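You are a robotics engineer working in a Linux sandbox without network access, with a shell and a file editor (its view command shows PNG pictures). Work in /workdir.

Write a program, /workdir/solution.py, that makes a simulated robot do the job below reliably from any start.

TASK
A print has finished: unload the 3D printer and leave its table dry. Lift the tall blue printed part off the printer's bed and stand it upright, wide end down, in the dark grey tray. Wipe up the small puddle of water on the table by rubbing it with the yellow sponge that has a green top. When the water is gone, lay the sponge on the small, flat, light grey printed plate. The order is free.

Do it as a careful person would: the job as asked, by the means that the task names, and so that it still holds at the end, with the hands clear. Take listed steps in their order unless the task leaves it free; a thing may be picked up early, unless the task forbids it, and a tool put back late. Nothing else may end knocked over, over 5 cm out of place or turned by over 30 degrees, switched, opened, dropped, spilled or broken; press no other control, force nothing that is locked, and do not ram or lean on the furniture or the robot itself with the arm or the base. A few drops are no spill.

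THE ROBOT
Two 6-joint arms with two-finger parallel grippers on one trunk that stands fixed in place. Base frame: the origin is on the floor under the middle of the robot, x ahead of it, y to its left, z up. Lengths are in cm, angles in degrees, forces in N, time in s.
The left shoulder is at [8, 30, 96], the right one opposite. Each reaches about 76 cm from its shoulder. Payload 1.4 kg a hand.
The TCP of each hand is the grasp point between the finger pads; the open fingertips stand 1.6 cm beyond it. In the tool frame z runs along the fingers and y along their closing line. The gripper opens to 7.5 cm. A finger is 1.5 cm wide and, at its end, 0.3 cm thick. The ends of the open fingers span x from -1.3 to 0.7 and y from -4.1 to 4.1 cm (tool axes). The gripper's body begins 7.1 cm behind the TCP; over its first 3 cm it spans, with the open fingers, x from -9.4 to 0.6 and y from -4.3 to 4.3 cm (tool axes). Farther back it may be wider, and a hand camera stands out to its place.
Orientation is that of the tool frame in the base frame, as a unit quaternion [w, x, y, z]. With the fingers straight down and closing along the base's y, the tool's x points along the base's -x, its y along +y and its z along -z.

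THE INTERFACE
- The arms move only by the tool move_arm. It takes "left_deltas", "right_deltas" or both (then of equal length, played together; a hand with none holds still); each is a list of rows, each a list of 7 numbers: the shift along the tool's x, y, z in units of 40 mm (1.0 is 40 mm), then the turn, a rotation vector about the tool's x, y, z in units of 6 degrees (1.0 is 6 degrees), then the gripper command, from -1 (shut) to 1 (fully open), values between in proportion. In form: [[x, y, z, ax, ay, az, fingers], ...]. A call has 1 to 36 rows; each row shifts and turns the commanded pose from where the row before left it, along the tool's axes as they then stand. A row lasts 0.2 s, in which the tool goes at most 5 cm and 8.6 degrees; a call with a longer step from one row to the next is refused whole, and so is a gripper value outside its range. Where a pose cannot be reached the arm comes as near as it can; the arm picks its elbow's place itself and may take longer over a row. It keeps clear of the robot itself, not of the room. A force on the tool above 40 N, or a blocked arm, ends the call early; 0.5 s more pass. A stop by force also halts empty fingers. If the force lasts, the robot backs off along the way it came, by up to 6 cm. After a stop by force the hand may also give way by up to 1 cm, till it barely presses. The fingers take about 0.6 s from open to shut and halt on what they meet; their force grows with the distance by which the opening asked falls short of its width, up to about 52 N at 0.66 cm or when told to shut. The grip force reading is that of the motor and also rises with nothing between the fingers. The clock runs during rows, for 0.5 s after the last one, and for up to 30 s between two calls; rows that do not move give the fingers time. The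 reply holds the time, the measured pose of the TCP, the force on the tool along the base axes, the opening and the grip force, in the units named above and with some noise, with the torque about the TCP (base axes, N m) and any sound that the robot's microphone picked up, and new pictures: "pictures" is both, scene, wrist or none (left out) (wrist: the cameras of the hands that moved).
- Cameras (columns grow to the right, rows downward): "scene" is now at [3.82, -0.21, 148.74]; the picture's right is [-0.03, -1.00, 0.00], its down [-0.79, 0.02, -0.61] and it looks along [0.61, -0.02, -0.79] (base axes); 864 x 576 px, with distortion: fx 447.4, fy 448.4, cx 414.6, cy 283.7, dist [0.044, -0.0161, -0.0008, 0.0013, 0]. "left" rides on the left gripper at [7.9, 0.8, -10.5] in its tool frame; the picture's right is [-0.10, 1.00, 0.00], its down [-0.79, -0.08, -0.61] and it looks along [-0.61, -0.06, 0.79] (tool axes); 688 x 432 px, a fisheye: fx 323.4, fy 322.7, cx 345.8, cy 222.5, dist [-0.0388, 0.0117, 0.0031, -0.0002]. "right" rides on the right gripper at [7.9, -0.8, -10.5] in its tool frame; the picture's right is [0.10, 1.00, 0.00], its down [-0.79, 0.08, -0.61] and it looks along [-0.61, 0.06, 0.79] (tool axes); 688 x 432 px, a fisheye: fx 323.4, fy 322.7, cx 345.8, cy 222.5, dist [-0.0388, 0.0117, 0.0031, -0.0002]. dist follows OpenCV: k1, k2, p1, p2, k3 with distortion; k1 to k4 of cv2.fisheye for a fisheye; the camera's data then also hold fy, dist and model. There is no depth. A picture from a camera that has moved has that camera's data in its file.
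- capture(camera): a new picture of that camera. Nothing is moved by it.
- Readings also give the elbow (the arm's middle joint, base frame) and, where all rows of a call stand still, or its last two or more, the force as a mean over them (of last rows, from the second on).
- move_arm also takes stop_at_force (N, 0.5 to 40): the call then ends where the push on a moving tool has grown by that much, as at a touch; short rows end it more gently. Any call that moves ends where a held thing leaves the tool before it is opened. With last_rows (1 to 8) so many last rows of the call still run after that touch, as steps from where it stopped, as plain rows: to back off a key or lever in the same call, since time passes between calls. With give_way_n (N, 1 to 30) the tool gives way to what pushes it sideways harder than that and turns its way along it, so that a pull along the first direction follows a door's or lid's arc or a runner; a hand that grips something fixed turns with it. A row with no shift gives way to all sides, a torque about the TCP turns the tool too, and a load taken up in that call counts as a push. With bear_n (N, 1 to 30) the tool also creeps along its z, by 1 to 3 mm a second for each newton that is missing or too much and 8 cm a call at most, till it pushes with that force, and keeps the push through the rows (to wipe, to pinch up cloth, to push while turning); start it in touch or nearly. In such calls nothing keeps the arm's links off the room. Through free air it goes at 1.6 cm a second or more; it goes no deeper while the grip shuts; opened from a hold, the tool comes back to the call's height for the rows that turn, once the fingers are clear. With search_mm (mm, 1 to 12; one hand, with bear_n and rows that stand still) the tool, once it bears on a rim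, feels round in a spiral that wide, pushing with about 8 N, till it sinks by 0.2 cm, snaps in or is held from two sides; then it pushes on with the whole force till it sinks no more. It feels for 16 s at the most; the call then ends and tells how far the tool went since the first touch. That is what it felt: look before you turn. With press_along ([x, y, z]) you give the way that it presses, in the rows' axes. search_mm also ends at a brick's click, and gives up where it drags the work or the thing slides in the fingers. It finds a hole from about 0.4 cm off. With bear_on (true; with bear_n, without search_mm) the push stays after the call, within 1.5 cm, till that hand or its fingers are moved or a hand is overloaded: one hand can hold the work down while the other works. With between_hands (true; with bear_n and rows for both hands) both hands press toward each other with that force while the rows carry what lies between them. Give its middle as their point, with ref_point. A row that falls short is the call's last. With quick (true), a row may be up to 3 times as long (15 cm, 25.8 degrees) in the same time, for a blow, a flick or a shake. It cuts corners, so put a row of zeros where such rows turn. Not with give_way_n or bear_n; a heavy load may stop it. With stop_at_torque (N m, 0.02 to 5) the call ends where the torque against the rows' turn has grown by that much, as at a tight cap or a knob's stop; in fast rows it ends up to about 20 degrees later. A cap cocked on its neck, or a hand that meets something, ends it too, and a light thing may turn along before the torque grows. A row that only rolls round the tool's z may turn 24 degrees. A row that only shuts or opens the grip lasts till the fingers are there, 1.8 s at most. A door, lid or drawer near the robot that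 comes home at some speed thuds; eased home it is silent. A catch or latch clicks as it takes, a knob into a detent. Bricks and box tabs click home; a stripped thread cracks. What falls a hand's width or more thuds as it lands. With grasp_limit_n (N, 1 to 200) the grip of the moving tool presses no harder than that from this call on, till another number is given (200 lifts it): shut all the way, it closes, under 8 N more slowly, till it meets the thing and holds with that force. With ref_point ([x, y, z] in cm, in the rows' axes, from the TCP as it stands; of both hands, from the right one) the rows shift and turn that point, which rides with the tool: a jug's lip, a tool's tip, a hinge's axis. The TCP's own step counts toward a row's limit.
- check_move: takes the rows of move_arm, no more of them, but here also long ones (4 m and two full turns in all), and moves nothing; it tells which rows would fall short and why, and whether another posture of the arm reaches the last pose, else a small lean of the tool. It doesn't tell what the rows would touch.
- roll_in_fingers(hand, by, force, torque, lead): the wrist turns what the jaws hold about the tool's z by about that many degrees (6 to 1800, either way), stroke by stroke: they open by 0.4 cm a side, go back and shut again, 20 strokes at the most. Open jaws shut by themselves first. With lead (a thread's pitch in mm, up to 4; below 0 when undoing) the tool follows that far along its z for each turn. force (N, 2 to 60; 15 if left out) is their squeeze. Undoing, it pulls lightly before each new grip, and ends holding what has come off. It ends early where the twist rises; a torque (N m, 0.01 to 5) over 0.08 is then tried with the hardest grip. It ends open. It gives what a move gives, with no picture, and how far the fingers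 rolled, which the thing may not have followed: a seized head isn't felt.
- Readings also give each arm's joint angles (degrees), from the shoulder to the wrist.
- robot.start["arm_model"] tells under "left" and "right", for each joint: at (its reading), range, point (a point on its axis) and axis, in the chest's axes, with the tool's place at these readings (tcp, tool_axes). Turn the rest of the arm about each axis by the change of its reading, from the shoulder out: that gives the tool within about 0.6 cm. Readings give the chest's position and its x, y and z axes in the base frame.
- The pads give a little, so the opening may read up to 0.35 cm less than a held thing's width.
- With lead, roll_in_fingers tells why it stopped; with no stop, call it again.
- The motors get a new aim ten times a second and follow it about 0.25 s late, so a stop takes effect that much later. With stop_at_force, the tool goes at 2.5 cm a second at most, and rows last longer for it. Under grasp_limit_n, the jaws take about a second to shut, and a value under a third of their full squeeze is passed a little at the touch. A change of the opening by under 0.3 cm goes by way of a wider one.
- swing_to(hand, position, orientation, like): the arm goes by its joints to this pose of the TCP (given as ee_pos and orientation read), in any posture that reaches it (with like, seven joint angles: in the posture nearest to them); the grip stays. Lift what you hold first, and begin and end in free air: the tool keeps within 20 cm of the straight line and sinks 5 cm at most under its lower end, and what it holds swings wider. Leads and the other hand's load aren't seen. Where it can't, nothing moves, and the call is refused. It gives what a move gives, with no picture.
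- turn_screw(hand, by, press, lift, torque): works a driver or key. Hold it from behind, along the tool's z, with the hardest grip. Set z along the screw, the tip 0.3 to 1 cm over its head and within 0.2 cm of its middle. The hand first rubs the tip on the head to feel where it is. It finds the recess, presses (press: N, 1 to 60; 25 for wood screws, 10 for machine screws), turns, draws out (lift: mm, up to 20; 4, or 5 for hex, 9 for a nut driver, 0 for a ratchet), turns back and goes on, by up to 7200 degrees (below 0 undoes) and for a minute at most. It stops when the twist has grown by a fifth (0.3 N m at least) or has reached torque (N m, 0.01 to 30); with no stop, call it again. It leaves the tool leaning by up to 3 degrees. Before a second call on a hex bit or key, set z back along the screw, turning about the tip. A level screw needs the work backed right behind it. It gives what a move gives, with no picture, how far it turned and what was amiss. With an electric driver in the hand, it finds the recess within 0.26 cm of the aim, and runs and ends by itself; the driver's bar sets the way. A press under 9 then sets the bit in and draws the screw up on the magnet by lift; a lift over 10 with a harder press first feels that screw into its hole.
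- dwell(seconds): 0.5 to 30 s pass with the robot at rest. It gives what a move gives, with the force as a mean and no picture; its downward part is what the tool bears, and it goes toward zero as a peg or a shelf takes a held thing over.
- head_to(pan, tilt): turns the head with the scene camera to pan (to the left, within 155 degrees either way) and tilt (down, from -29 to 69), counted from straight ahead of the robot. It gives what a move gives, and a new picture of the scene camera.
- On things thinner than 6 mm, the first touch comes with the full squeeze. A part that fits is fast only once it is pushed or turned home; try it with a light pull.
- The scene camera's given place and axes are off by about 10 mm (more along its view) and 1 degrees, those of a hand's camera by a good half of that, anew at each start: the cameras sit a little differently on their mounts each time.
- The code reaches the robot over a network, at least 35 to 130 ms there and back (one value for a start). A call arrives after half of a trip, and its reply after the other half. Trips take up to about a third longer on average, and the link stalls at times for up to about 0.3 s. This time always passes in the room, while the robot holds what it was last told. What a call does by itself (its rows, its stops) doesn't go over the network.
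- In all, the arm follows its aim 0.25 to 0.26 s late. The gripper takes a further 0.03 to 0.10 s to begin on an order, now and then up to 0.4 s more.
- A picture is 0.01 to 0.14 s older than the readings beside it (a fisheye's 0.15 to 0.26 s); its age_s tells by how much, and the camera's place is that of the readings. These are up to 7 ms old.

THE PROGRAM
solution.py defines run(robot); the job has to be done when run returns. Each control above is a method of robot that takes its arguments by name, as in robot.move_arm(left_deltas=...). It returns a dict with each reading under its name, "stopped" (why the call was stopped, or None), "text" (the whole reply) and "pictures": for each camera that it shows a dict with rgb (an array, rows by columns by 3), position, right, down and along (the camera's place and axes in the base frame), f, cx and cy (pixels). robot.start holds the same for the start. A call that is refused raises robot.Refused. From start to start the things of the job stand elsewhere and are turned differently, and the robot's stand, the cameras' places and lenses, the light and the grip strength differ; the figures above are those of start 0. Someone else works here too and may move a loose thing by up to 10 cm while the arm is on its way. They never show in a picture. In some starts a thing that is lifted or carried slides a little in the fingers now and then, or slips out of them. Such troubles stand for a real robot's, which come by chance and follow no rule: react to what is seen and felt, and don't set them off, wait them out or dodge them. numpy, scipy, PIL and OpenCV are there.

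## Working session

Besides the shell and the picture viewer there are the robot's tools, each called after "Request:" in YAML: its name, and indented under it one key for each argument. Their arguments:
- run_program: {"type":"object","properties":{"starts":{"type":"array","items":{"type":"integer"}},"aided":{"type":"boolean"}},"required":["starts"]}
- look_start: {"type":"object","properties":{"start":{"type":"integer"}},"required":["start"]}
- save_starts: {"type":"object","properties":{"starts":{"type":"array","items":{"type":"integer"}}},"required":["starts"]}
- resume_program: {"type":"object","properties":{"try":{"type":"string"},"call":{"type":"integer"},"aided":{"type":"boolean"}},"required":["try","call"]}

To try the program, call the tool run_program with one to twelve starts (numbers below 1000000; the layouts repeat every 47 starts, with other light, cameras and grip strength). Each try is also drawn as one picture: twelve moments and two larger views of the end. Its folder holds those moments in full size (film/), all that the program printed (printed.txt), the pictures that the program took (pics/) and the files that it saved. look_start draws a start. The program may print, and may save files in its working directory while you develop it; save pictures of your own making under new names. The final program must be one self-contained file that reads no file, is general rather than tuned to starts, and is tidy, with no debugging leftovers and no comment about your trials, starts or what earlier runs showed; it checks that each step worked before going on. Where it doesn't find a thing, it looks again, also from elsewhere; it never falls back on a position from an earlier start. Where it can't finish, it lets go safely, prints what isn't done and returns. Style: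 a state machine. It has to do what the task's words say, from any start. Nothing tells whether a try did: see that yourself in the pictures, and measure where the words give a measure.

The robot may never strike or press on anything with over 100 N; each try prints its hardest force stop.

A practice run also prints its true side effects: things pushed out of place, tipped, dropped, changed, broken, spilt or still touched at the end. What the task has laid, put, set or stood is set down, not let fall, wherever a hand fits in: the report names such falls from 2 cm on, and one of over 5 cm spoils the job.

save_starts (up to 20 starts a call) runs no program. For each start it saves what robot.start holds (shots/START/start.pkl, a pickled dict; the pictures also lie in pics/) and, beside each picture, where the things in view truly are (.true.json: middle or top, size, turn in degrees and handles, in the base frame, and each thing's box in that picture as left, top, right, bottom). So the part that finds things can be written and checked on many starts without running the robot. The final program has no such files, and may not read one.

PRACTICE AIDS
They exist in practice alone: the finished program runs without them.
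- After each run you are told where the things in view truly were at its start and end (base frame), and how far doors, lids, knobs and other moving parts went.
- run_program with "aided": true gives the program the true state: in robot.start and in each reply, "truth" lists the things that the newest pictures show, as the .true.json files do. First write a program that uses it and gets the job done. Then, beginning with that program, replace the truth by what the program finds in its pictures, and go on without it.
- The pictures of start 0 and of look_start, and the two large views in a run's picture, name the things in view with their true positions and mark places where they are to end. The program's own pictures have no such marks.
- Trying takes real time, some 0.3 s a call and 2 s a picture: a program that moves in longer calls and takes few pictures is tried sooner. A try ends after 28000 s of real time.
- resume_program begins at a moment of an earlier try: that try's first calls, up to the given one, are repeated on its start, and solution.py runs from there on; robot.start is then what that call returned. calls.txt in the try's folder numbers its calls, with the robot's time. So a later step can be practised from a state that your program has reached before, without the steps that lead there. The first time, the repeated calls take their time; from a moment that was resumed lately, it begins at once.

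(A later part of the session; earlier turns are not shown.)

```bash
cd /workdir; cat dev/p1_vision.py
```

```text
"""Unload the 3D printer and wipe its table dry.

The left hand stands the blue part in the tray. The right hand wipes up the water with the sponge
and lays the sponge on the grey plate. The head camera finds the things, the hand cameras measure
them from close by, and a state machine chooses each next step from what is seen and felt.
Lengths are in cm and angles in degrees, in the base frame unless said otherwise.
"""
from collections import Counter
from dataclasses import dataclass
from enum import Enum, auto
from itertools import product

import cv2
import numpy as np
from scipy.optimize import least_squares
from scipy.spatial.distance import cdist
from scipy.spatial.transform import Rotation

UP = np.array([0.0, 0.0, 1.0])

# The workplace
TABLE_Z = 90.0
TABLE_TINT = np.array([1.0, 0.94, 0.87])
BED_Z = TABLE_Z + 8.9
WORK_AREA = (24.0, 88.0, -68.0, 58.0)       # x from, x to, y from, y to
FREE_TABLE_END = 79.0                       # x beyond which machines stand
CELL = 0.25                                 # grid of the views from above
TRAY_FLOOR = 0.4
STEM_RADIUS = 1.55
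PART_MIDDLE = 5.3                           # height of the middle of the part's outline

# The robot; points are in tool axes
UPPER_ARM, FOREARM, WRIST_LINK = 26.4, 25.2, 7.4
LEAST_SPARE = 0.7                           # reach to spare, below which stretching gains nothing
NEARLY_STRAIGHT = 2.0                       # and below which the arm sways
WRIST = np.array([-4.4, 0.0, -16.6])
FINGERTIP = np.array([0.7, 3.9, 1.6])       # of the open hand
HAND_CAMERA = np.array([[7.9, 0.0, -11.0], [8.1, 0.0, -12.5]])
HAND_CAMERA_RADIUS = 1.9                    # of the balls round those points that cover the camera
FULL_OPENING = 7.5
ROW_TIME, ROW_SHIFT, ROW_TURN, ROWS_PER_CALL = 0.2, 4.0, 6.0, 36
HEAD_ANGLES = ((0, 47), (-22, 52), (22, 42), (0, 62))

# The job; speeds are in cm/s, forces in N and areas in cm2
FAST, STEADY, SLOW, GENTLE = 16.0, 9.0, 4.0, 1.5
HOVER, SINK_STEP = 6.0, 0.6                 # a load is set down from this height, in such steps
TRAVEL_Z = TABLE_Z + 13.0
PART_GRIP_HEIGHT, PART_FETCH_HEIGHT = 11.2, 7.8
PART_LOOSE_HEIGHT = 12.8                    # gripped higher than this, the part is held by too little of it
PART_GRIP_LEAN = (72, 104)
GRIP_DEPTH = (-0.7, 1.15)                   # how far beyond the TCP the stem's axis may lie
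PART_LIFT, DRAW_OUT = 4.0, 14.0             # the part's way out of the printer
CREEP = 0.8                                 # how far the soft arm gives way outward as its load touches down
SPONGE_GRIP_HEIGHT = 2.2
SPONGE_HOLD_WIDTH = 2.8                     # a narrower grip has the sponge only by its edge or on its side
PART_GRIP_FORCE, PINCH_FORCE, SPONGE_GRIP_FORCE = 200, 15, 12
PUDDLE_AREA, DROP_AREA = 9.0, 2.0           # least wet areas, before and after wiping
WET_CONTRAST, SPECK_CONTRAST = 0.035, 0.025  # how much darker than the table these are, and smaller specks
WIPE_RADIUS = 8.0                           # how far from the puddle's middle drops are looked for
WIPE_OVERLAP = 2.8                          # how far the sponge's outline has to pass the water's edge
WIPE_MARGIN = (-1.0, 1.3)                   # least and most that this outline keeps from things
FARTHEST_MOVE = 14.0                        # how far a loose thing may lie from where it was last seen
ATTEMPTS, SETBACKS = 6, 20                  # tries at one step, and failed steps in all


class StepFailed(Exception):
    """A step did not have the result that it should have."""


# ---------------------------------------------------------------- geometry

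def unit(v):
    return v / np.linalg.norm(v, axis=-1, keepdims=True)


def turn(rotvec):
    return Rotation.from_rotvec(np.asarray(rotvec, float), degrees=True).as_matrix()


def rotvec(matrix):
    return Rotation.from_matrix(matrix).as_rotvec(degrees=True)


def arccos(cosine):
    return float(np.degrees(np.arccos(np.clip(cosine, -1, 1))))


def bearing(v):
    return float(np.degrees(np.arctan2(v[1], v[0])))


def towards(heading):
    return turn(UP * heading)[:, 0]


def wrap(angle, period=360.0):
    return (angle + period / 2) % period - period / 2


def flat_distance(a, b):
    return float(np.hypot(a[0] - b[0], a[1] - b[1]))


def at_height(point, z):
    return np.array([point[0], point[1], z])


def swing(a, b):
    """The least rotation that takes the direction a to b."""
    return Rotation.align_vectors([b], [a])[0].as_matrix()


def tool_axes(heading, lean):
    """Fingers down at lean 0 and level at lean 90, closing level, the camera on the lower side."""
    return turn(UP * heading) @ turn([0, -lean, 0]) @ np.diag([-1.0, 1.0, -1.0])


@dataclass(frozen=True, eq=False)
class Pose:
    """A tool's pose, or a thing's with its origin in the middle of its underside."""
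    at: np.ndarray
    axes: np.ndarray

    @staticmethod
    def upright(at, yaw=0.0):
        return Pose(np.asarray(at, float), turn(UP * yaw))

    @property
    def yaw(self):
        return bearing(self.axes[:, 0])

    @property
    def tilt(self):
        return arccos(self.axes[2, 2])

    def place(self, points):
        return np.asarray(points) @ self.axes.T + self.at

    def local(self, points):
        return (np.asarray(points) - self.at) @ self.axes

    def shifted(self, by):
        return Pose(self.at + by, self.axes)

    def inverse(self):
        return Pose(-self.at @ self.axes, self.axes.T)

    def __matmul__(self, other):
        return Pose(self.place(other.at), self.axes @ other.axes)

    @staticmethod
    def step(values):
        """From a shift and a rotation vector."""
        return Pose(np.asarray(values[:3], float), turn(values[3:]))


NO_STEP = Pose.step(np.zeros(6))


# ---------------------------------------------------------------- the things' shapes and colours

def ring(length, width, corner, z):
    """Points round a rectangle with round corners; a circle when the corners take up all of it."""
    angle = np.radians(np.arange(5, 360, 10))
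    c, s = np.cos(angle), np.sin(angle)
    return np.column_stack([np.sign(c) * (length / 2 - corner) + corner * c,
                            np.sign(s) * (width / 2 - corner) + corner * s, np.full(len(c), z)])


def slab(length, width, height, corner):
    return np.vstack([ring(length, width, corner, z) for z in (0, height)])


def lathe(*profile):
    return np.vstack([ring(2 * r, 2 * r, r, z) for r, z in profile])


def ramp(value, low, high):
    return np.clip((value - low) / (high - low), 0, 1).astype(np.float32)


def part_colour(view):
    r, g, b = cv2.split(view.balanced)
    blue = ramp((np.minimum(b, 1.35 * g) - r - 2) / (b + r + 8), 0.07, 0.21) * ramp((b + 4) / (g + 4), 0.85, 1.0)
    return cv2.morphologyEx(blue, cv2.MORPH_CLOSE, np.ones((7, 3) if view.fisheye else (1, 1)))


def green_colour(view):
    r, g, b = cv2.split(view.tone)
    return ramp(g - np.maximum(r, b), 0.03, 0.11 if view.fisheye else 0.2)


def sponge_colour(view):
    r, g, b = cv2.split(view.tone)
    return np.maximum(ramp(np.minimum(r, g) - b, 0.15, 0.55) * ramp(g - r, -0.4, -0.25), green_colour(view))


def tray_colour(view):
    return ramp(view.blueness, 0.0, 0.1) * ramp(-view.lightness, 0.3, 0.6) * ramp(view.lightness, -2.4, -1.9)


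def plate_colour(view):
    return ramp(view.blueness, 0.02, 0.08 if view.fisheye else 0.09) * ramp(view.lightness, -0.55, -0.2)


@dataclass(frozen=True, eq=False)
class Shape:
    name: str
    size: tuple     # length, width, height
    pieces: tuple   # the corners of the convex pieces that have its colour
    colour: object  # view -> how well each pixel matches, 0 to 1

    @property
    def middle(self):
        return self.size[2] / 2 * UP

    def edges(self, spacing=0.7):
        """Points along the upper edges of the box round it."""
        length, width, height = self.size
        corners = np.array([[-1, -1], [1, -1], [1, 1], [-1, 1], [-1, -1]]) * [length / 2, width / 2]
        sides = [np.linspace(a, b, int(np.linalg.norm(b - a) / spacing) + 2) for a, b in zip(corners, corners[1:])]
        return np.insert(np.vstack(sides), 2, height, axis=1)


PART = Shape("blue part", (6.3, 6.3, 13.8),
             (lathe((3.15, 0), (3.15, 1.2), (STEM_RADIUS, 5.5)), lathe((STEM_RADIUS, 5.0), (STEM_RADIUS, 13.8))),
             part_colour)
FOOT = Shape("foot of the blue part", (6.3, 6.3, 1.2), PART.pieces[:1], part_colour)
SPONGE = Shape("sponge", (9.0, 6.0, 3.2), (slab(9.0, 6.0, 3.2, 0.8),), sponge_colour)
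TRAY = Shape("tray", (20.0, 13.0, 2.8), (slab(20.0, 13.0, 2.8, 1.2),), tray_colour)
PLATE = Shape("plate", (11.0, 7.5, 1.4), (ring(11.0, 7.5, 0.2, 1.4),), plate_colour)
ON_EDGE = Pose.step([0.0, SPONGE.size[2] / 2, SPONGE.size[1] / 2, 90.0, 0.0, 0.0])
TURNED_OVER = Pose.step([0.0, 0.0, SPONGE.size[2], 180.0, 0.0, 0.0])
BED_EDGE = slab(2.0, 12.0, 4.0, 0.1) + [-5.0, 0.0, -2.7]    # with its clip, as it lies from the part on the bed


# ---------------------------------------------------------------- pictures

class View:
    """A picture with its camera model, and its colours as logarithms of their ratio to the table's."""

    def __init__(self, picture, correction=NO_STEP):
        self.rgb = cv2.GaussianBlur(np.asarray(picture["rgb"], np.float32), (0, 0), 0.7)
        axes = Rotation.from_matrix(np.column_stack([picture[k] for k in ("right", "down", "along")]))
        self.given = Pose(np.asarray(picture["position"], float), axes.as_matrix())
        self.pose = self.given @ correction
        self.focal = np.array([picture["f"], picture.get("fy", picture["f"])])
        self.centre = np.array([picture["cx"], picture["cy"]])
        self.dist = np.asarray(picture.get("dist", np.zeros(5)), float)
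        self.fisheye = picture.get("model") == "fisheye"
        rows, columns = np.indices(self.rgb.shape[:2])
        radius = np.hypot(columns - self.centre[0], rows - self.centre[1]) / self.focal[0]
        self.clear = ((radius < 1.0) | (not self.fisheye)).astype(np.uint8)
        self.balance()

    def balance(self, covered=None):
        """Takes the table's colour from what is in sight of it, leaving out a place that a thing covers."""
        points = grid((36, 66, -45, 45), TABLE_Z, 1.0)
        bare = self.sample(self.clear, points) > 0
        if covered is not None:
            bare &= np.linalg.norm(points - covered, axis=-1) > 10
        table = self.sample(self.rgb, points)[bare]
        sees_table = len(table) > 100
        self.white = light_colour(table if sees_table else self.rgb[self.clear > 0])
        self.balanced = self.rgb * np.float32(TABLE_TINT * self.white[0] / self.white if sees_table else 1)
        self.tone = np.log((self.rgb + 4) / (self.white + 4)).astype(np.float32)
        self.lightness = self.tone.mean(axis=2)
        self.blueness = self.tone[..., 2] - self.tone[..., 0]

    def bend(self, angle):
        return np.polyval(np.r_[self.dist[3::-1], 1.0], angle ** 2)

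    def project(self, points):
        local = self.pose.local(points)
        xy, z = local[..., :2], local[..., 2:]
        if self.fisheye:
            r = np.linalg.norm(xy, axis=-1, keepdims=True) + 1e-9
            angle = np.minimum(np.arctan2(r, z), 1.5)
            return xy / r * angle * self.bend(angle) * self.focal + self.centre
        k1, k2, p1, p2, k3 = self.dist
        xy = xy / np.maximum(z, 1e-3)
        r2 = np.minimum((xy ** 2).sum(axis=-1, keepdims=True), 2.5)
        skew = 2 * xy.prod(axis=-1, keepdims=True) * [p1, p2] + (r2 + 2 * xy ** 2) * [p2, p1]
        return (xy * np.polyval([k3, k2, k1, 1], r2) + skew) * self.focal + self.centre

    def ray(self, pixel):
        xy = (np.asarray(pixel, float) - self.centre) / self.focal
        if self.fisheye:
            angle = r = np.linalg.norm(xy) + 1e-9
            for _ in range(8):
                angle = r / self.bend(angle)
            return self.pose.axes @ np.r_[xy / r * np.sin(angle), np.cos(angle)]
        xy = cv2.undistortPoints(xy.reshape(1, 1, 2), np.eye(3), self.dist).ravel()
        return self.pose.axes @ unit(np.r_[xy, 1.0])

    def on_level(self, pixel, z):
        ray = self.ray(pixel)
        return self.pose.at + ray * (z - self.pose.at[2]) / min(ray[2], -1e-3)

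    def sample(self, image, points):
        return pick(image, self.project(points))

    def outline(self, pieces, pose, spacing=0.4):
        """For each piece: points along its outline as seen from here, and the way on from each."""
        outlines = []
        for piece in pieces:
            rays = pose.place(piece) - self.pose.at
            facing = rays @ swing(UP, unit(unit(rays).mean(axis=0)))
            hull = cv2.convexHull((1000 * facing[:, :2] / facing[:, 2:]).astype(np.float32), returnPoints=False)
            corners = piece[np.r_[hull.ravel(), hull[0]]]
            way = np.r_[0, np.cumsum(np.linalg.norm(np.diff(corners, axis=0), axis=1))]
            steps = np.arange(0, way[-1] - 0.05, spacing)
            outlines.append([np.column_stack([np.interp(steps + ahead, way, c) for c in corners.T])
                             for ahead in (0, 0.05)])
        return outlines

    def silhouette(self, pieces, pose):
        mask = np.zeros_like(self.clear)
        for points, _ in self.outline(pieces, pose, 0.2):
            cv2.fillPoly(mask, [np.round(self.project(pose.place(points))).astype(np.int32)], 1)
        return mask

    def hide(self, mask, margin):
        self.clear[grow(mask, margin) > 0] = 0

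    def hide_balls(self, balls):
        for middle, radius in balls:
            depth = self.pose.local(middle)[2]
            pixel = self.project(middle)
            if depth > 2 * radius and np.abs(pixel).max() < 3000:
                size = self.focal[0] * radius * np.linalg.norm(middle - self.pose.at) / depth ** 2
                cv2.circle(self.clear, tuple(int(v) for v in pixel), int(size), 0, -1)


def light_colour(colours):
    light = colours.sum(axis=1)
    return np.median(colours[light >= 0.7 * np.percentile(light, 80)], axis=0) + 1e-3


def pick(image, pixels):
    pixels = np.clip(pixels, -1e4, 1e4).astype(np.float32)
    return cv2.remap(image, pixels[..., 0], pixels[..., 1], cv2.INTER_LINEAR)


def grow(mask, pixels):
    return cv2.dilate(mask.astype(np.uint8), cv2.getStructuringElement(cv2.MORPH_ELLIPSE, (2 * pixels + 1,) * 2))


def opened(mask, size):
    return cv2.morphologyEx(mask.astype(np.uint8), cv2.MORPH_OPEN, np.ones((size, size)))


def closed(mask, size):
    return cv2.morphologyEx(mask.astype(np.uint8), cv2.MORPH_CLOSE, np.ones((size, size)))


def within(area, point):
    return area[0] < point[0] < area[1] and area[2] < point[1] < area[3]


def grid(area, z, cell=CELL):
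    x, y = np.meshgrid(np.arange(area[0], area[1], cell), np.arange(area[2], area[3], cell), indexing="ij")
    return np.stack([x, y, np.full_like(x, z)], axis=-1)


def patches(mask, least):
    """The connected patches of a mask that have at least so many cells, the largest first."""
    _, labels, stats, _ = cv2.connectedComponentsWithStats(mask.astype(np.uint8))
    areas = stats[1:, cv2.CC_STAT_AREA]
    return [labels == k + 1 for k in np.argsort(-areas)[:12] if areas[k] >= least]


# ---------------------------------------------------------------- finding things

def edge_offsets(view, colour, pixels, outward, search):
    """How far outward of each pixel the colour ends, and whether it clearly does so there."""
    steps = np.arange(-search - 5, search + 6)
    lines = pixels[:, None] + outward[:, None] * steps[:, None]
    drop = cv2.filter2D(pick(colour, lines), -1, np.array([[1, 2, 2, 0, -2, -2, -1]], np.float32) / 5)
    drop *= cv2.erode(pick(view.clear, lines), np.ones((1, 7), np.uint8))
    each = np.arange(len(pixels))
    rough = 5 + np.argmax((drop * np.exp(-0.5 * (steps / (1.5 * search)) ** 2))[:, 5:-5], axis=1)
    slope = np.linalg.norm(np.gradient(pick(view.rgb, lines), axis=1), axis=2)
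    near = np.abs(np.arange(len(steps)) - rough[:, None]) <= 3
    sharp = np.argmax(slope * near, axis=1)
    before, peak, after = (slope[each, sharp + k] for k in (-1, 0, 1))
    between = np.clip(0.5 * (after - before) / np.maximum(2 * peak - before - after, 1e-6), -0.5, 0.5)
    return steps[sharp] + between, drop[each, rough] > 0.3


def fit_outline(view, shape, colour, guess, slack, reach, frame=None):
    """Moves a shape from a guessed pose till its outline lies on the edges of its colour.

    slack: how far the guess may be off along and about the axes of the frame, which are the base's
    through the shape's middle unless given; reach: how far in pixels.
    """
    slack = np.maximum(slack, 1e-3)
    frame = frame or Pose.upright(guess.place(shape.middle))
    held = frame.inverse() @ guess

    def posed(x):
        return frame @ Pose.step(x * slack) @ held

    def misfit(x):
        gaps = ((view.project(posed(x).place(points)) - targets) * outward).sum(axis=1)
        soft = max(1.0, search / 4)
        return np.r_[0.8 * np.sign(gaps) * soft * np.sqrt(np.log1p((gaps / soft) ** 2)), x]

    x = np.zeros(6)
    for search in (reach, reach, reach * 2 // 3, reach // 3 + 1, 3, 3):
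        pose = posed(x)
        points, onward = (np.vstack(v) for v in zip(*view.outline(shape.pieces, pose)))
        pixels = view.project(pose.place(points))
        outward = unit(view.project(pose.place(onward)) - pixels + 1e-9)[:, ::-1] * [1, -1]
        offsets, use = edge_offsets(view, colour, pixels, outward, search)
        use &= pick(view.silhouette(shape.pieces, pose), (pixels + 3 * outward)[None])[0] == 0
        if use.sum() < 12:
            return None
        points, outward, targets = points[use], outward[use], (pixels + outward * offsets[:, None])[use]
        x = least_squares(misfit, x, method="lm", max_nfev=80).x
    return posed(x)


def agreement(view, shape, colour, pose):
    """How much more of the colour lies in the shape than round it, and the share of it in sight."""
    inside = view.silhouette(shape.pieces, pose)
    margin = max(3, int(0.15 * np.sqrt(inside.sum())))
    around = (grow(inside, margin) > inside) & (view.clear > 0)
    seen = (inside > 0) & (view.clear > 0)
    if min(seen.sum(), around.sum()) < 20:
        return 0.0, 0.0
    return float(colour[seen].mean() - colour[around].mean()), float(seen.sum() / inside.sum())


def best_fit(view, shape, colour, guesses, slack, reach, frame=None, least=0.55):
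    """The pose that agrees best with the picture, from any of the guesses; None if none agrees."""
    best, best_score = None, least
    for guess in guesses:
        pose = fit_outline(view, shape, colour, guess, np.asarray(slack, float), reach, frame)
        if pose is not None:
            score, share = agreement(view, shape, colour, pose)
            if score > best_score and share > 0.3:
                best, best_score = pose, score
    return best


def snapped(view, shape, colour, pose, radius):
    """The pose shifted on its level, by about that radius at most, to where it covers most of the colour."""
    middle = pose.place(shape.middle)
    inside = view.silhouette(shape.pieces, pose)
    left, top, width, height = cv2.boundingRect(inside)
    if not width:
        return pose
    cover = cv2.filter2D((2 * colour - 1) * view.clear, -1, inside[top:top + height, left:left + width],
                         anchor=(0, 0), borderType=cv2.BORDER_CONSTANT)
    shifts = np.stack(np.indices(cover.shape)[::-1], axis=-1) - [left, top]
    near = np.linalg.norm(shifts, axis=-1) < radius * view.focal[0] / np.linalg.norm(middle - view.pose.at)
    return pose.shifted(view.on_level(view.project(middle) + shifts[near][cover[near].argmax()], middle[2]) - middle)


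def find_flat(view, shape, expected=None, stance=NO_STEP):
    """The pose of the tray, the plate or the sponge in the head camera's picture."""
    length, width, height = shape.size
    colour = shape.colour(view)
    points = grid(WORK_AREA, TABLE_Z + (height if shape is PLATE else stance.place(shape.middle)[2]))
    mask = view.sample(colour * view.clear, points) > 0.5
    mask = opened(closed(mask, 3) | (closed(mask, 41) > view.sample(view.clear, points)), 7)
    green = view.sample(green_colour(view), points)
    guesses, joined = [expected] if expected else [], []
    for patch in patches(mask, 0.4 * length * width / CELL ** 2):
        share = patch.sum() * CELL ** 2 / (length * width)
        if share > 2.6 or (shape is SPONGE and green[patch].mean() < 0.03):
            continue
        middle, _, yaw = cv2.minAreaRect(points[patch][:, :2].astype(np.float32))
        poses = [Pose.upright([*middle, TABLE_Z], yaw + extra) @ stance for extra in range(0, 180, 15)]
        guesses += poses[::6 if stance is NO_STEP else 3]
        if share > 1.2:     # it may touch something of its own colour
            joined += poses

    def fit(poses):
        return best_fit(view, shape, colour, poses, (3, 3, 0, 0, 0, 20), 7, least=0.63 if shape is PLATE else 0.55)

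    return fit(guesses) or fit([snapped(view, shape, colour, pose, length / 2) for pose in joined])


def find_sponge(view):
    """The pose of the sponge in the head camera's picture, lying flat or standing on a long edge."""
    colour, green = SPONGE.colour(view), green_colour(view)

    def green_top(pose):
        return view.sample(green, pose.place(SPONGE.edges() * [0.8, 0.7, 1])[None]).mean()

    flat = find_flat(view, SPONGE)
    if flat and green_top(flat) > 0.8:
        return flat
    poses = filter(None, (flat, find_flat(view, SPONGE, stance=ON_EDGE)))
    pose = max(poses, key=lambda p: agreement(view, SPONGE, colour, p)[0], default=None)
    return max((pose, pose @ TURNED_OVER), key=green_top) if pose and pose.tilt > 45 else pose


def levelled(seen, hand):
    """A measured pose turned upright about the hand, whose readings are off by some degrees."""
    righting = rotvec(swing(seen.axes[:, 2], UP))
    righting *= min(1.0, 7.0 / (np.linalg.norm(righting) + 1e-6))
    return Pose.upright(hand.at + turn(righting) @ (seen.at - hand.at), seen.yaw)


def measure_flat(view, shape, expected, hand):
    """The pose of the plate or the sponge in a hand camera's picture."""
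    colour = shape.colour(view)
    guesses = [expected] + [snapped(view, shape, colour, expected, radius) for radius in (3, 10)]
    seen = best_fit(view, shape, colour, guesses, (3, 3, 1.2, 4, 4, 12), 24, least=0.78)
    return levelled(seen, hand) if seen and seen.tilt < 20 else None


def find_foot(view, expected):
    """The pose of the part's foot in the head camera's picture, while the hand hides the stem."""
    colour = FOOT.colour(view)
    guess = snapped(view, FOOT, colour, expected, 5)
    view.hide_balls([(guess.place([0, 0, 7]), 4.0)])
    return best_fit(view, FOOT, colour, [guess], (3, 3, 0, 0, 0, 0), 6, least=0.63)


def on_bed(part):
    return part.at[2] > BED_Z - 4.5


def find_part(view):
    """The pose of the blue part in the head camera's picture; beyond the free table it stands on the bed."""
    colour = PART.colour(view)
    guesses = []
    for patch in patches(closed((colour > 0.5) * view.clear, 3), 200):
        middle = np.argwhere(patch)[:, ::-1].mean(axis=0)
        base = BED_Z if view.on_level(middle, TABLE_Z + PART_MIDDLE)[0] > FREE_TABLE_END else TABLE_Z
        guesses.append(Pose.upright(at_height(view.on_level(middle, base + PART_MIDDLE), base)))
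    guesses = [guess for guess in guesses if within(WORK_AREA, guess.at)]
    return best_fit(view, PART, colour, guesses, (3, 3, 0, 0, 0, 0), 6)


def measure_part(view, expected):
    """The pose of the standing part in a hand camera's picture, which shows it upside down."""
    if on_bed(expected):
        view.hide(view.silhouette([BED_EDGE], expected), 3)
    colour = PART.colour(view)
    top = expected.place([0, 0, PART.size[2]])
    distance = np.linalg.norm(top - view.pose.at)
    guesses = [expected]
    for patch in patches(opened(colour > 0.5, 7), 1500)[:2]:
        rows, columns = np.nonzero(patch)
        end = [columns[rows > rows.max() - 15].mean(), rows.max() - 0.5 * view.focal[0] * STEM_RADIUS / distance]
        guesses.append(expected.shifted(view.pose.at + distance * view.ray(end) - top))
    return best_fit(view, PART, colour, guesses, (3, 3, 3, 5, 5, 0), 24)


def measure_held(view, shape, hand, held):
    """The pose of the thing in the hand, in its camera's picture. The part may have swung between the pads."""
    colour = shape.colour(view)
    if shape is SPONGE:
        return best_fit(view, shape, colour, [hand @ held], (1.0, 0.3, 1.0, 0, 0, 0), 24, hand)
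    for swings, least in (((0,), 0.82), (range(-20, 71, 10), 0.72)):
        guesses = [hand @ Pose.step([0, 0, 0, 0, -angle, 0]) @ held for angle in swings]
        pose = best_fit(view, shape, colour, guesses, (1.5, 0.2, 0.4, 2, 4, 2), 24, hand, least)
        if pose:
            return pose
    return None


def camera_correction(view, tool, lightness):
    """How far a hand camera sits from its given place, as the open fingertips show."""
    dark = opened(lightness < -0.6, 2)
    tips = tool.place([FINGERTIP, FINGERTIP * [1, -1, 1]])
    found = []
    for column, row in view.project(tips).astype(int):
        top, left = row - 60, column - 50
        fingers = [p for p in patches(dark[top:row + 70, left:column + 50], 200) if p[-1].any()]
        if not fingers or fingers[0][0].any():
            return None
        rows, columns = np.nonzero(fingers[0])
        found.append([left + columns[rows <= rows.min() + 2].mean() - 0.5, top + rows.min() - 1.0])
    fit = least_squares(lambda shift: (view.project(tips - view.pose.axes @ shift) - found).ravel(), np.zeros(3))
    return Pose(fit.x, np.eye(3)) if np.abs(fit.fun).max() < 3 and np.linalg.norm(fit.x) < 2.5 else None


def excess(values, trusted, size):
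    """How far values lie above the median of their neighbours, of which those not trusted count as zero."""
    coded = np.where(trusted, np.clip(128 + 250 * values, 0, 255), 128).astype(np.uint8)
    return values - (cv2.medianBlur(coded, size) - 127.5) / 250


class TableMap:
    """The table from above, as the head camera sees it: how much room there is, and where it looks wet.

    Water is darker and bluer than the table and, unlike a shadow, has a sharp rim. Glare spoils the hue
    and the picture's brightest channel, so darkness is read from its dimmest one.
    """

    def __init__(self, view, things):
        self.points = grid(WORK_AREA, TABLE_Z)
        light, blue, peak = (cv2.GaussianBlur(view.sample(image, self.points), (0, 0), 1.2)
                             for image in (view.tone[..., view.white.argmin()], view.blueness, view.rgb.max(axis=2)))
        glare = peak > 250
        plain = (view.sample(view.clear, self.points) > 0) & (np.abs(light) < 0.45)
        lit = plain & ~glare & (light > -0.2)
        blue = np.where(glare, 0, blue - (np.median(blue[lit]) if lit.any() else 0))
        table = plain & (np.abs(blue) < 0.12)
        self.dark, self.speckle = -excess(light, table, 49), -excess(light, True, 15)
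        dim, blue = self.dark > WET_CONTRAST, excess(blue, table, 49)
        taken = opened(~plain | (self.dark > 0.24) | (blue < -0.045), 2) | opened((blue > 0.1) & ~dim, 9)
        for shape, pose in things.items():
            taken |= view.sample(view.silhouette(shape.pieces, pose), self.points)
        free = (patches(grow(taken, 5) == 0, 1) or [np.zeros_like(plain)])[0] & (self.points[..., 0] < FREE_TABLE_END)
        inside, outside = (cv2.distanceTransform(np.uint8(grow(free, 5) == k), cv2.DIST_L2, 5) for k in (1, 0))
        self.room = (inside - outside) * CELL
        self.wet = opened(closed(dim & ((blue > 0.015) | glare) & free, 5), 3)

    def room_at(self, points):
        """How far each point lies from the nearest thing or edge; below zero inside a thing."""
        cells = (np.asarray(points)[:, :2] - self.points[0, 0, :2]) / CELL
        return pick(self.room, cells[None, :, ::-1])[0]

    def stands_out(self, patch):
        """How much darker a patch is than most of the table close round it."""
        around = (grow(patch, 4) > grow(patch, 2)) & (self.room > 0)
        return np.median(self.dark[patch]) - np.percentile(self.dark[around], 75) if around.any() else 0.0

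    def puddle(self):
        """The points of the puddle, if there is one."""
        best = max(patches(self.wet, PUDDLE_AREA / CELL ** 2), key=self.stands_out, default=None)
        return self.points[best] if best is not None and self.stands_out(best) > WET_CONTRAST else None

    def drops(self, middle, contrast):
        """The points of what is left of a puddle, down to specks of that contrast, if anything is.

        A speck that clings to a thing is its shadow.
        """
        distance = np.linalg.norm(self.points - middle, axis=-1)
        near = distance < WIPE_RADIUS + 2
        found = [p for p in patches(self.wet * near, DROP_AREA / CELL ** 2) if self.stands_out(p) > WET_CONTRAST]
        found += [p for p in patches(opened(self.speckle > contrast, 2) * near, 3)
                  if distance[p].max() < WIPE_RADIUS and self.room[p].min() > 0.3 and self.room[p].mean() > 1.1]
        return self.points[np.any(found, axis=0)] if found else None
```

```bash
cd /workdir; cat dev/p2_robot.py
```

```text
# ---------------------------------------------------------------- the robot

class Arm:
    """Moves are made from the measured pose, because the soft joints rest a little off their aim."""

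    def __init__(self, robot, side):
        self.robot, self.side = robot, side
        self.outward = 1 if side == "left" else -1
        self.root = np.array([6.0, 30.0 * self.outward, 96.0])
        self.opening = FULL_OPENING
        self.camera_correction = NO_STEP
        self.height_error = 0.0     # how much too high the readings are, as found at the last grip
        self.lean_error = 0.0       # and how much too level
        self.read(robot.start)

    def read(self, reply):
        w, x, y, z = reply[f"{self.side}_orientation"]
        self.pose = Pose(np.array(reply[f"{self.side}_ee_pos"], float), Rotation.from_quat([x, y, z, w]).as_matrix())
        self.width = reply[f"{self.side}_width"]
        self.elbow = np.array(reply[f"{self.side}_elbow"], float)

    @property
    def heading(self):
        return bearing(self.pose.axes[:, 1]) - 90

    @property
    def holding(self):
        return self.opening == 0 and self.width > 1.2

    def heading_to(self, point):
        return bearing(point - self.root)

    def links(self, pose):
        """The way out along the arm's plane, the shoulder, the forearm's end and the wrist."""
        wrist = pose.place(WRIST)
        out = towards(self.heading_to(wrist))
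        link = unit(out * (pose.axes[:, 2] @ out) + UP * pose.axes[2, 2])
        return out, self.root + 2 * out, wrist - WRIST_LINK * link, wrist

    def spare_reach(self, pose):
        _, shoulder, end, _ = self.links(pose)
        return UPPER_ARM + FOREARM - np.linalg.norm(end - shoulder)

    def within_reach(self, pose):
        _, shoulder, end, _ = self.links(pose)
        return pose.shifted(min(self.spare_reach(pose), 0.0) * unit(end - shoulder))

    def raised(self, rise):
        """The tool's pose after a turn at the shoulder alone, which asks for no more reach."""
        out, shoulder, _, _ = self.links(self.pose)
        pitch = turn(np.cross(out, UP) * np.degrees(rise / flat_distance(self.pose.at, shoulder)))
        return Pose(shoulder + pitch @ (self.pose.at - shoulder), pitch @ self.pose.axes)

    def leeway(self, pose):
        """How far a pose lies inside the arm's limits, with five degrees of a joint counted as 1 cm."""
        out, shoulder, end, wrist = self.links(pose)
        span = np.linalg.norm(end - shoulder)
        rise, link_rise = (bearing([v @ out, v[2]]) for v in (end - shoulder, wrist - end))
        droop = arccos((FOREARM ** 2 + span ** 2 - UPPER_ARM ** 2) / (2 * FOREARM * span))
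        bend = wrap(rise - droop - link_rise)
        roll = arccos(pose.axes[:, 0] @ np.cross(np.cross(UP, out), unit(wrist - end)))
        return min(UPPER_ARM + FOREARM - span, span - 14, (bend + 74) / 5, (101 - bend) / 5, (110 - roll) / 5)

    def hand_balls(self, pose):
        """Balls that cover the hand from the wrist to the roots of the fingers."""
        _, _, end, wrist = self.links(pose)
        palm = pose.place([[-4.4, y, -10.0] for y in (-4.5, 0.0, 4.5)])
        middles = [*palm, (palm[1] + wrist) / 2, wrist, (wrist + end) / 2, end]
        return [(middle, 5.0) for middle in middles] + [(middle, 3.0) for middle in pose.place(HAND_CAMERA)]

    def balls(self):
        _, shoulder, end, _ = self.links(self.pose)
        middles = [*np.linspace(end, self.elbow, 9), *np.linspace(self.elbow, shoulder, 9)]
        return self.hand_balls(self.pose) + [(middle, 5.0) for middle in middles]

    def freedom(self, pose, part):
        """The leeway at a pose, or the hand's distance from the tall part where that is less."""
        if not part:
            return self.leeway(pose)
        stem = part.place(np.linspace(0, PART.size[2], 8)[:, None] * UP)
        gaps = [np.linalg.norm(stem - middle, axis=1).min() - radius for middle, radius in self.hand_balls(pose)]
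        return min(self.leeway(pose), min(gaps) - STEM_RADIUS)

    def stand_off(self, pose, way):
        """The pose shifted by the whole way, or by as much of it as is in reach."""
        poses = [pose.shifted(share * way) for share in (1.0, 0.85, 0.7, 0.55)]
        return next((p for p in poses if self.leeway(p) > 0.3), poses[-1])

    def fingers(self):
        """The two fingers as convex pieces in tool axes."""
        return [np.array([[x, side * (self.width / 2 + y), z]
                          for back, thickness, z in ((-1.3, 0.35, 1.6), (-9.4, 2.7, -7.0))
                          for x in (back, 0.7) for y in (0, thickness)]) for side in (-1, 1)]

    def play(self, steps, **options):
        grip = 2 * self.opening / FULL_OPENING - 1
        rows = [[*map(float, step[:3] / ROW_SHIFT), *map(float, step[3:] / ROW_TURN), grip] for step in steps]
        for first in range(0, len(rows), ROWS_PER_CALL):
            reply = self.robot.move_arm(**{f"{self.side}_deltas": rows[first:first + ROWS_PER_CALL]}, **options)
            self.read(reply)
            if reply["stopped"]:
                raise StepFailed(f"the {self.side} arm stopped: {reply['stopped']}")
        return reply

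    def wait(self, seconds, **options):
        return self.play(np.zeros((round(seconds / ROW_TIME), 6)), **options)

    def move(self, *poses, speed=FAST):
        """Goes through the poses. A nearly straight arm sways, and is given time to come to rest."""
        steps = []
        for here, there in zip((self.pose, *poses), poses):
            shift, spin = there.at - here.at, rotvec(here.axes.T @ there.axes)
            count = int(max(np.linalg.norm(shift), np.linalg.norm(spin) / 2.2) / (speed * ROW_TIME)) + 1
            steps += [np.r_[shift @ here.axes @ turn(spin * k / count), spin] / count for k in range(count)]
        self.play(steps)
        if self.spare_reach(self.pose) < NEARLY_STRAIGHT:
            self.wait(1.2)

    def shift(self, *ways, speed=STEADY):
        self.move(*(self.pose.shifted(by) for by in np.cumsum(ways, axis=0)), speed=speed)

    def error(self, pose):
        """How far the tool is from a pose, with six degrees counted as 1 cm."""
        return max(np.linalg.norm(pose.at - self.pose.at), np.linalg.norm(rotvec(pose.axes.T @ self.pose.axes)) / 6)

    def reach(self, pose, speed=STEADY, tolerance=0.35):
        """Moves to a pose and takes out what the joints' sag leaves."""
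        self.move(pose, speed=speed)
        pose = self.within_reach(pose)
        for _ in range(3):
            if self.error(pose) < tolerance:
                break
            self.move(pose, speed=min(speed, SLOW))
        if self.error(pose) > tolerance + 1.5:
            raise StepFailed(f"the {self.side} hand did not get to its place")

    def rise_to(self, z):
        if self.pose.at[2] < z - 1:
            self.shift(UP * (z - self.pose.at[2]))

    def go_aside(self, x, y, heading, lean):
        """To a place at travelling height on the arm's own side."""
        place = Pose(np.array([x, y * self.outward, TRAVEL_Z]), tool_axes(heading * self.outward, lean))
        if np.linalg.norm(place.at - self.pose.at) > 4:
            self.rise_to(TRAVEL_Z - 1)
            self.move(place)

    def withdraw(self):
        """Draws the open fingers back from a thing; a level hand rises first, to lift its camera."""
        ahead = towards(self.heading)
        if self.pose.axes[2, 2] < -0.6:
            self.shift(-7 * self.pose.axes[:, 2])
        else:
            rise = 3 * UP if self.pose.at[2] < BED_Z + 7 else 0 * UP
            self.shift(rise - 3 * ahead, rise - 8 * ahead)
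            self.go_aside(34, 33, 0, 40)

    def touch_down(self, goal):
        """Sinks in short steps till the hand stays behind them; returns how far above the goal that is.

        A longer first step takes up the joints' friction, which would feel like a touch.
        """
        self.reach(goal.shifted(HOVER * UP), SLOW, 0.6)
        self.shift(-HOVER / 2 * UP, speed=SLOW)
        heights = [self.pose.at[2]]
        while self.holding and len(heights) < 20 and heights[-1] > goal.at[2] - 3.0:
            self.shift(-SINK_STEP * UP, speed=SLOW)
            heights.append(self.pose.at[2])
            lags = [steps * SINK_STEP - (heights[-1 - steps] - heights[-1]) for steps in range(min(len(heights), 5))]
            if max(lags) > (0.75 if heights[-1] < goal.at[2] + 1.2 else 1.3):
                return heights[-1] - goal.at[2]
        raise StepFailed(f"the {self.side} hand did not feel its load touch down")

    def shut(self, force):
        self.opening = 0
        self.wait(1.6, grasp_limit_n=force)

    def open(self, opening=FULL_OPENING):
        self.opening = min(opening, FULL_OPENING)
        self.wait(0.8)

    def let_go(self):
        """Opens by stages, so that the thing settles between the fingers."""
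        self.open(self.width + 1.0)
        self.open()

    def look(self):
        view = View(self.wait(ROW_TIME, pictures="wrist")["pictures"][self.side], self.camera_correction)
        view.hide(view.silhouette([np.vstack(self.fingers())] if self.holding else self.fingers(), self.pose), 5)
        return view

    def calibrate(self):
        """Finds the hand camera's true place from the fingertips, seen against the light table."""
        lightness = -np.inf
        for count, (x, y) in enumerate(((30, 30), (29, 40), (33, 22), (36, 36), (30, 48))):
            self.go_aside(x, y, 0, 12)
            view = self.look()
            lightness = np.maximum(lightness, view.lightness)
            correction = camera_correction(view, self.pose, lightness) if count else None
            if correction:
                self.camera_correction = correction
                return


class Head:
    """The head camera. Its given pose is corrected by things that a hand has measured as well."""

    def __init__(self, robot, arms):
        self.robot, self.arms = robot, arms
        self.sightings = {}
        self.correction = NO_STEP

    def look(self, angles=HEAD_ANGLES[0]):
        reply = self.robot.head_to(pan=angles[0], tilt=angles[1])
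        return View(reply["pictures"]["scene"], self.correction)

    def hide_arms(self, view):
        for arm in self.arms:
            view.hide_balls(arm.balls())
            view.hide(view.silhouette(arm.fingers(), arm.pose), 6)

    def learn(self, shape, view, seen, measured):
        """Turns and shifts the camera so that what it has seen lies where the hand has measured it."""
        seen, measured = seen.place(shape.middle), measured.place(shape.middle)
        self.sightings[shape] = unit(view.pose.local(seen)), view.given.local(measured)

        def misfit(x):
            gaps = [np.cross(ray, Pose.step(x).local(point)) / 0.4 for ray, point in self.sightings.values()]
            return np.r_[np.ravel(gaps), x / [0.8, 0.8, 1.2, 0.8, 0.8, 0.8]]

        self.correction = Pose.step(least_squares(misfit, np.zeros(6)).x)
        view.pose = view.given @ self.correction
```

```bash
cd /workdir; sed -n 1,330p dev/p3_job.py
```

```text
# ---------------------------------------------------------------- choosing poses

def choose(candidates, merit):
    return max(candidates, key=merit)


def lean_of(up):
    """The tool's lean at which this direction in tool axes points up."""
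    return float(np.degrees(np.arctan2(-up[0], -up[2])))


def hand_pose(held, at, heading, lean):
    """The tool's pose that brings the middle of a held thing's underside to a point."""
    axes = tool_axes(heading, lean)
    return Pose(at - axes @ held.at, axes)


def placing(arm, held, at, heading, lean):
    """The same pose as the arm reads it, with the errors that were found at the grip."""
    return hand_pose(held, at + arm.height_error * UP, heading, lean + arm.lean_error)


def rests_on(thing, support, shape, margin):
    offset = np.abs(support.local(thing.at)[:2])
    return bool(np.all(offset < np.array(shape.size[:2]) / 2 - margin)) and thing.tilt < 20


def plan_part_grip(arm, part):
    """The steepest grip on the stem that leaves some reach to spare: a steep hand keeps its camera high."""
    point = part.place(PART_GRIP_HEIGHT * UP)
    heading = arm.heading_to(point)

    def gripping(lean, short):
        return Pose(point - short * towards(heading), tool_axes(heading, lean))

    def merit(choice):
        lean, short = choice
        leeway = arm.leeway(gripping(*choice))
        return 20 * min(leeway, LEAST_SPARE) + 0.15 * min(leeway, 2.4) - 0.03 * lean - 0.4 * short ** 2

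    return gripping(*choose(product(range(*PART_GRIP_LEAN), np.arange(0, 3.5, 0.15)), merit))


def plan_set_down(arm, held, things):
    """A pose that stands the part in the tray while the low hand camera clears the rim and the table.

    The hand comes from the left of the head's line of sight, so that the head sees the part's foot.
    """
    tray = things[TRAY]
    ahead = towards(arm.heading_to(tray.at))
    edges = np.vstack([pose.place(shape.edges()) for shape, pose in things.items() if shape is not PART])

    def setting(along, across, twist, tip):
        spot = tray.place([along, across, TRAY_FLOOR + PART.size[0] / 2 * np.sin(np.radians(tip))])
        heading = arm.heading_to(spot) + twist
        return spot - CREEP * towards(heading), heading, lean_of(held.axes[:, 2]) - tip

    def merit(choice):
        along, across, twist, tip = choice
        camera = hand_pose(held, *setting(*choice)).shifted(CREEP / 2 * ahead).place(HAND_CAMERA)
        gap = min(cdist(camera, edges).min(), camera[:, 2].min() - TABLE_Z - TRAY_FLOOR) - HAND_CAMERA_RADIUS
        leeway = arm.leeway(placing(arm, held, *setting(*choice)).shifted(HOVER * UP))
        nearer = (tray.axes[:, 0] @ ahead) * along <= 0
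        return (min(gap, 1.8) + min(gap, 0.7) + 2 * min(leeway, 1.5) - 0.04 * tip - 0.003 * abs(twist + 10)
                - 0.02 * max(twist, 0) - (0.07 if nearer else 0.3) * abs(along) - 1.2 * abs(across))

    choices = product((0, -1.5, 1.5, -3, 3), (0, -1, 1), range(-30, 11, 10), range(0, 16, 3))
    return placing(arm, held, *setting(*choose(choices, merit)))


def plan_sponge_grip(arm, sponge, goals):
    """A grip across the sponge, leaning as far as it takes to reach the places where it has to go."""

    def gripping(lean, flip, roll):
        point = sponge.place([0, 0, SPONGE_GRIP_HEIGHT + 0.03 * abs(roll)])
        return Pose(point, turn(roll * sponge.axes[:, 0]) @ tool_axes(sponge.yaw + flip, lean))

    def merit(choice):
        lean, _, roll = choice
        grip = gripping(*choice)
        poses = [grip, grip.shifted(-7 * grip.axes[:, 2])]
        poses += [Pose(at_height(goal, TABLE_Z + 9), tool_axes(arm.heading_to(goal), lean)) for goal in goals]
        return min(*map(arm.leeway, poses), 1.5) - 0.04 * abs(lean - 32) - 0.06 * abs(roll)

    return gripping(*choose(product(range(24, 47, 2), (0, 180), range(-15, 16, 3)), merit))


def plan_tip(arm, sponge):
    """A pose beside the upper half of the green side of a sponge on its edge, and the push from there."""
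    push = -sponge.axes[:, 2]
    beside = sponge.place(SPONGE.middle) + 2.8 * UP - 4.5 * push
    poses = [Pose(beside, tool_axes(bearing(push) + side, lean)) for side in (-90, 90) for lean in (10, 20, 30, 40)]
    return choose(poses, lambda p: min(arm.leeway(p), arm.leeway(p.shifted(7.5 * push)), 2.0)), 7.5 * push


def plan_wipe(arm, held, table, water, part):
    """The hand's path: down on the dry table beside the water, across it, then to and fro.

    Where a thing is in the way a stroke ends short of it, by as much as the water allows. The squeezed
    sponge is narrower than its outline.
    """
    margin = np.clip(table.room_at(water).min() - WIPE_OVERLAP, *WIPE_MARGIN)
    middle, lean = water.mean(axis=0), lean_of(held.axes[:, 2])
    footprint = SPONGE.edges(1.5) * [1, 1, 0]

    def room(at, heading):
        return min(table.room_at(Pose.upright(at, heading).place(footprint)).min() - margin,
                   arm.freedom(hand_pose(held, at, heading, lean), part) - 0.3)

    def beside(heading, side):
        way = towards(heading + side)
        return middle + way * (((water - middle) @ way).max() + (footprint @ towards(side)).max() + 1.0)

    def merit(choice):
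        twist, side = choice
        heading = arm.heading_to(middle) + twist
        rooms = [min(room(at, heading), 2.2) for at in np.linspace(beside(heading, side), middle, 3)]
        return np.dot(rooms, [1.0, 0.2, 0.6]) - 0.01 * abs(twist) + 0.3 * abs(np.sin(np.radians(side)))

    def passable(start, end):
        return all(room(at, heading) > 0 for at in np.linspace(end, start, 4, endpoint=False))

    twist, side = choose(product((0, -15, 15, -30, 30), range(0, 360, 45)), merit)
    heading = arm.heading_to(middle) + twist
    lanes = (0, -2.2, 2.2, -2.2, 2.2, 0)
    strokes = [-5.0 * towards(side)] + [[x, y * (-1) ** k, 0] for k, x in enumerate(lanes) for y in (-4.8, 4.8)]
    detours = sorted(grid((-7, 7.5, -7, 7.5), 0, 0.5).reshape(-1, 3), key=np.linalg.norm)
    path = [beside(heading, side)]
    for stroke in strokes:
        ends = middle + turn(UP * heading) @ stroke + detours
        path.append(next((end for end in ends if passable(path[-1], end)), path[-1]))
    return [placing(arm, held, at, heading, lean) for at in path]


def plan_lay(arm, held, plate, part):
    """A pose that lays the sponge on the plate, as nearly along it as the arm allows."""
    spot = plate.place([0, 0, PLATE.size[2]])

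    def laying(skew):
        heading = plate.yaw + skew
        return hand_pose(held, spot - CREEP * towards(heading), heading, lean_of(held.axes[:, 2]))

    def merit(skew):
        pose = laying(skew)
        return min(arm.freedom(pose, part), arm.leeway(pose.shifted(HOVER * UP)), 1.2) - 0.02 * abs(wrap(skew, 180))

    return laying(choose(range(-180, 180, 6), merit))


def plan_lookouts(arm, goal, part):
    """Poses near a goal from which the hand camera sees past the sponge, the freest first."""
    side = goal.axes[:, 1]
    back = np.cross(UP, side)
    poses = [goal.shifted(way) for way in (HOVER * UP + 3 * back + 9 * side, HOVER * UP + 3 * back - 9 * side,
                                           11 * UP + 5 * back)]
    return sorted((p for p in poses if arm.freedom(p, part) > 0.3), key=lambda p: -arm.freedom(p, part))


def plan_put_down(arm, held, table, part):
    """A pose that sets a held thing on a dry spot of the table, where a steep hand can grip it again."""
    lean = lean_of(held.axes[:, 2])
    water = table.puddle()

    def putting(spot, lean):
        return placing(arm, held, spot, arm.heading_to(spot), lean)

    def merit(spot):
        pose = putting(spot, low_lean)
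        room = table.room_at([spot, *pose.place(HAND_CAMERA)]) - [5, 2, 2]
        dry = np.inf if water is None else cdist([spot], water).min() - 10
        reach = min(arm.freedom(pose, part), arm.leeway(putting(spot, min(lean, PART_GRIP_LEAN[0]))))
        return min(*room, dry, reach, 3.0) - 0.03 * flat_distance(spot, arm.pose.at)

    low_lean = min(lean, max(lean - 15, 85))
    return putting(choose(grid((38, 62, -44, 44), TABLE_Z, 4).reshape(-1, 3), merit), low_lean)


# ---------------------------------------------------------------- the job

class State(Enum):
    PREPARE = auto()
    SURVEY = auto()
    APPROACH_PART = auto()
    GRASP_PART = auto()
    FETCH_PART = auto()
    LIFT_PART = auto()
    REGRIP_PART = auto()
    SET_PART = auto()
    TIP_SPONGE = auto()
    GRASP_SPONGE = auto()
    CHECK_WATER = auto()
    WIPE = auto()
    LAY_SPONGE = auto()
    RECOVER = auto()
    PUT_DOWN = auto()
    FINISHED = auto()


class Job:
    """Each state has a method of its name, which returns the next state or raises StepFailed."""

    def __init__(self, robot):
        self.robot = robot
        self.left, self.right = self.arms = Arm(robot, "left"), Arm(robot, "right")
        self.head = Head(robot, self.arms)
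        self.visits = Counter()
        self.things = {}        # shape -> pose, as last seen
        self.obstacle = None    # the tall part's last known pose, which the right arm keeps clear of
        self.target = None      # the part's pose as the hand that goes for it has measured it
        self.origin = None      # where that hand has gripped the part, till the part is clear of that place
        self.held = None        # the pose in tool axes of what is being carried
        self.view = None        # the last picture of the whole table, and its map
        self.table = None
        self.puddle = None      # where the water was first seen
        self.water = None       # the points that were wet at the last look
        self.undone = ["nothing has been done"]

    def run(self):
        state = State.PREPARE
        while state is not State.FINISHED:
            self.visits[state] += 1
            try:
                state = getattr(self, state.name.lower())()
            except (StepFailed, self.robot.Refused) as trouble:
                print(f"{state.name} failed: {trouble}")
                state = State.RECOVER if self.visits[State.RECOVER] < SETBACKS + 2 * ATTEMPTS else State.FINISHED
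        print("Not done: " + "; ".join(self.undone) + "." if self.undone else "The job is done.")

    def may_try(self, state):
        return self.visits[state] < ATTEMPTS and self.visits[State.RECOVER] < SETBACKS

    # -------- seeing

    def look_round(self, wanted):
        """Finds the things and the water; turns the head to look again while something wanted is missing.

        The faintest specks count only while the sponge is in the hand.
        """
        contrast = SPECK_CONTRAST * (1 if self.right.holding else 2)
        plate, self.things = self.things.get(PLATE), {}
        for angles in HEAD_ANGLES:
            view = self.head.look(angles)
            self.head.hide_arms(view)
            found = self.find_things(view, plate)
            table = TableMap(view, found)
            self.things = {**found, **self.things}
            self.obstacle = self.things.get(PART, self.obstacle)
            if angles == HEAD_ANGLES[0] or self.puddle is None:
                self.view, self.table = view, table
                self.water = table.puddle() if self.puddle is None else table.drops(self.puddle, contrast)
            if self.puddle is None and self.water is not None:
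                self.puddle = self.water.mean(axis=0)
            if self.puddle is not None and all(shape in self.things for shape in wanted):
                return

    def find_things(self, view, last_plate):
        """A plate that the sponge covers keeps the place where it was last seen."""
        part = find_part(view)
        sponge = None if self.right.holding else find_sponge(view)
        for shape, pose in ((PART, part), (SPONGE, sponge)):
            if pose:
                view.hide(view.silhouette(shape.pieces, pose), 2)
        tray, plate = find_flat(view, TRAY), find_flat(view, PLATE)
        covered = sponge and last_plate and flat_distance(sponge.at, last_plate.at) < 8
        if covered and not (plate and flat_distance(plate.at, last_plate.at) < FARTHEST_MOVE):
            plate = last_plate
        if sponge and plate and flat_distance(sponge.at, plate.at) < 5:
            middle = sponge.place(SPONGE.middle)
            sponge = sponge.shifted(view.on_level(view.project(middle), middle[2] + PLATE.size[2]) - middle)
        return {shape: pose for shape, pose in zip((PART, SPONGE, TRAY, PLATE), (part, sponge, tray, plate)) if pose}

    def feel_and_see(self, arm, shape):
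        """Checks that the thing is still in the hand, and measures how it lies there.

        Returns the picture, and whether it showed the thing clearly.
        """
        if not arm.holding:
            raise StepFailed(f"the {shape.name} is not in the hand")
        view = arm.look()
        pose = measure_held(view, shape, arm.pose, self.held)
        if pose:
            self.held = arm.pose.inverse() @ pose
        return view, pose is not None

    # -------- states

    def prepare(self):
        for arm in self.arms:
            arm.calibrate()
        return State.SURVEY

    def survey(self):
        """With the hands out of the way, sees what is left to do."""
        for arm in self.arms:
            arm.go_aside(21, 56, 60, 20)
        self.look_round((PART, TRAY, SPONGE, PLATE))
        part, tray, sponge, plate = (self.things.get(shape) for shape in (PART, TRAY, SPONGE, PLATE))
        standing = part and tray and not on_bed(part) and rests_on(part, tray, TRAY, 2.5)
        laid = sponge and plate and rests_on(sponge, plate, PLATE, 1.5)
        checks = {"the blue part does not stand in the tray": standing,
                  "the water was not found": self.puddle is not None,
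                  "the table is still wet": self.water is None,
                  "the sponge does not lie on the plate": laid}
        self.undone = [fault for fault, good in checks.items() if not good]
        if not standing and part and tray and self.may_try(State.APPROACH_PART):
            return State.APPROACH_PART
        to_wipe = self.water is not None and self.may_try(State.WIPE)
        if sponge and (to_wipe or (plate and not laid)):
            step = State.TIP_SPONGE if sponge.tilt > 45 else State.GRASP_SPONGE
            if self.may_try(step):
                return step
        return State.FINISHED

    def approach_part(self):
        """Closes in on the stem by stages, measuring it anew at each."""
        arm, part = self.left, self.things[PART]
        arm.go_aside(34, 33, 0, 40)
        distances = [17.0, 8.0, 3.0]
        for _ in range(7):
            grip = plan_part_grip(arm, part)
            heading = arm.heading_to(grip.at)
            stage = grip.shifted(-distances[0] * towards(heading))
            if distances[0] > 10:
                arm.reach(Pose(stage.at, tool_axes(heading, min(lean_of(grip.axes[2]), 88))), FAST, 1.5)
            else:
                arm.reach(stage, SLOW, 0.6)
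            seen = measure_part(arm.look(), part)
            if not seen:
```

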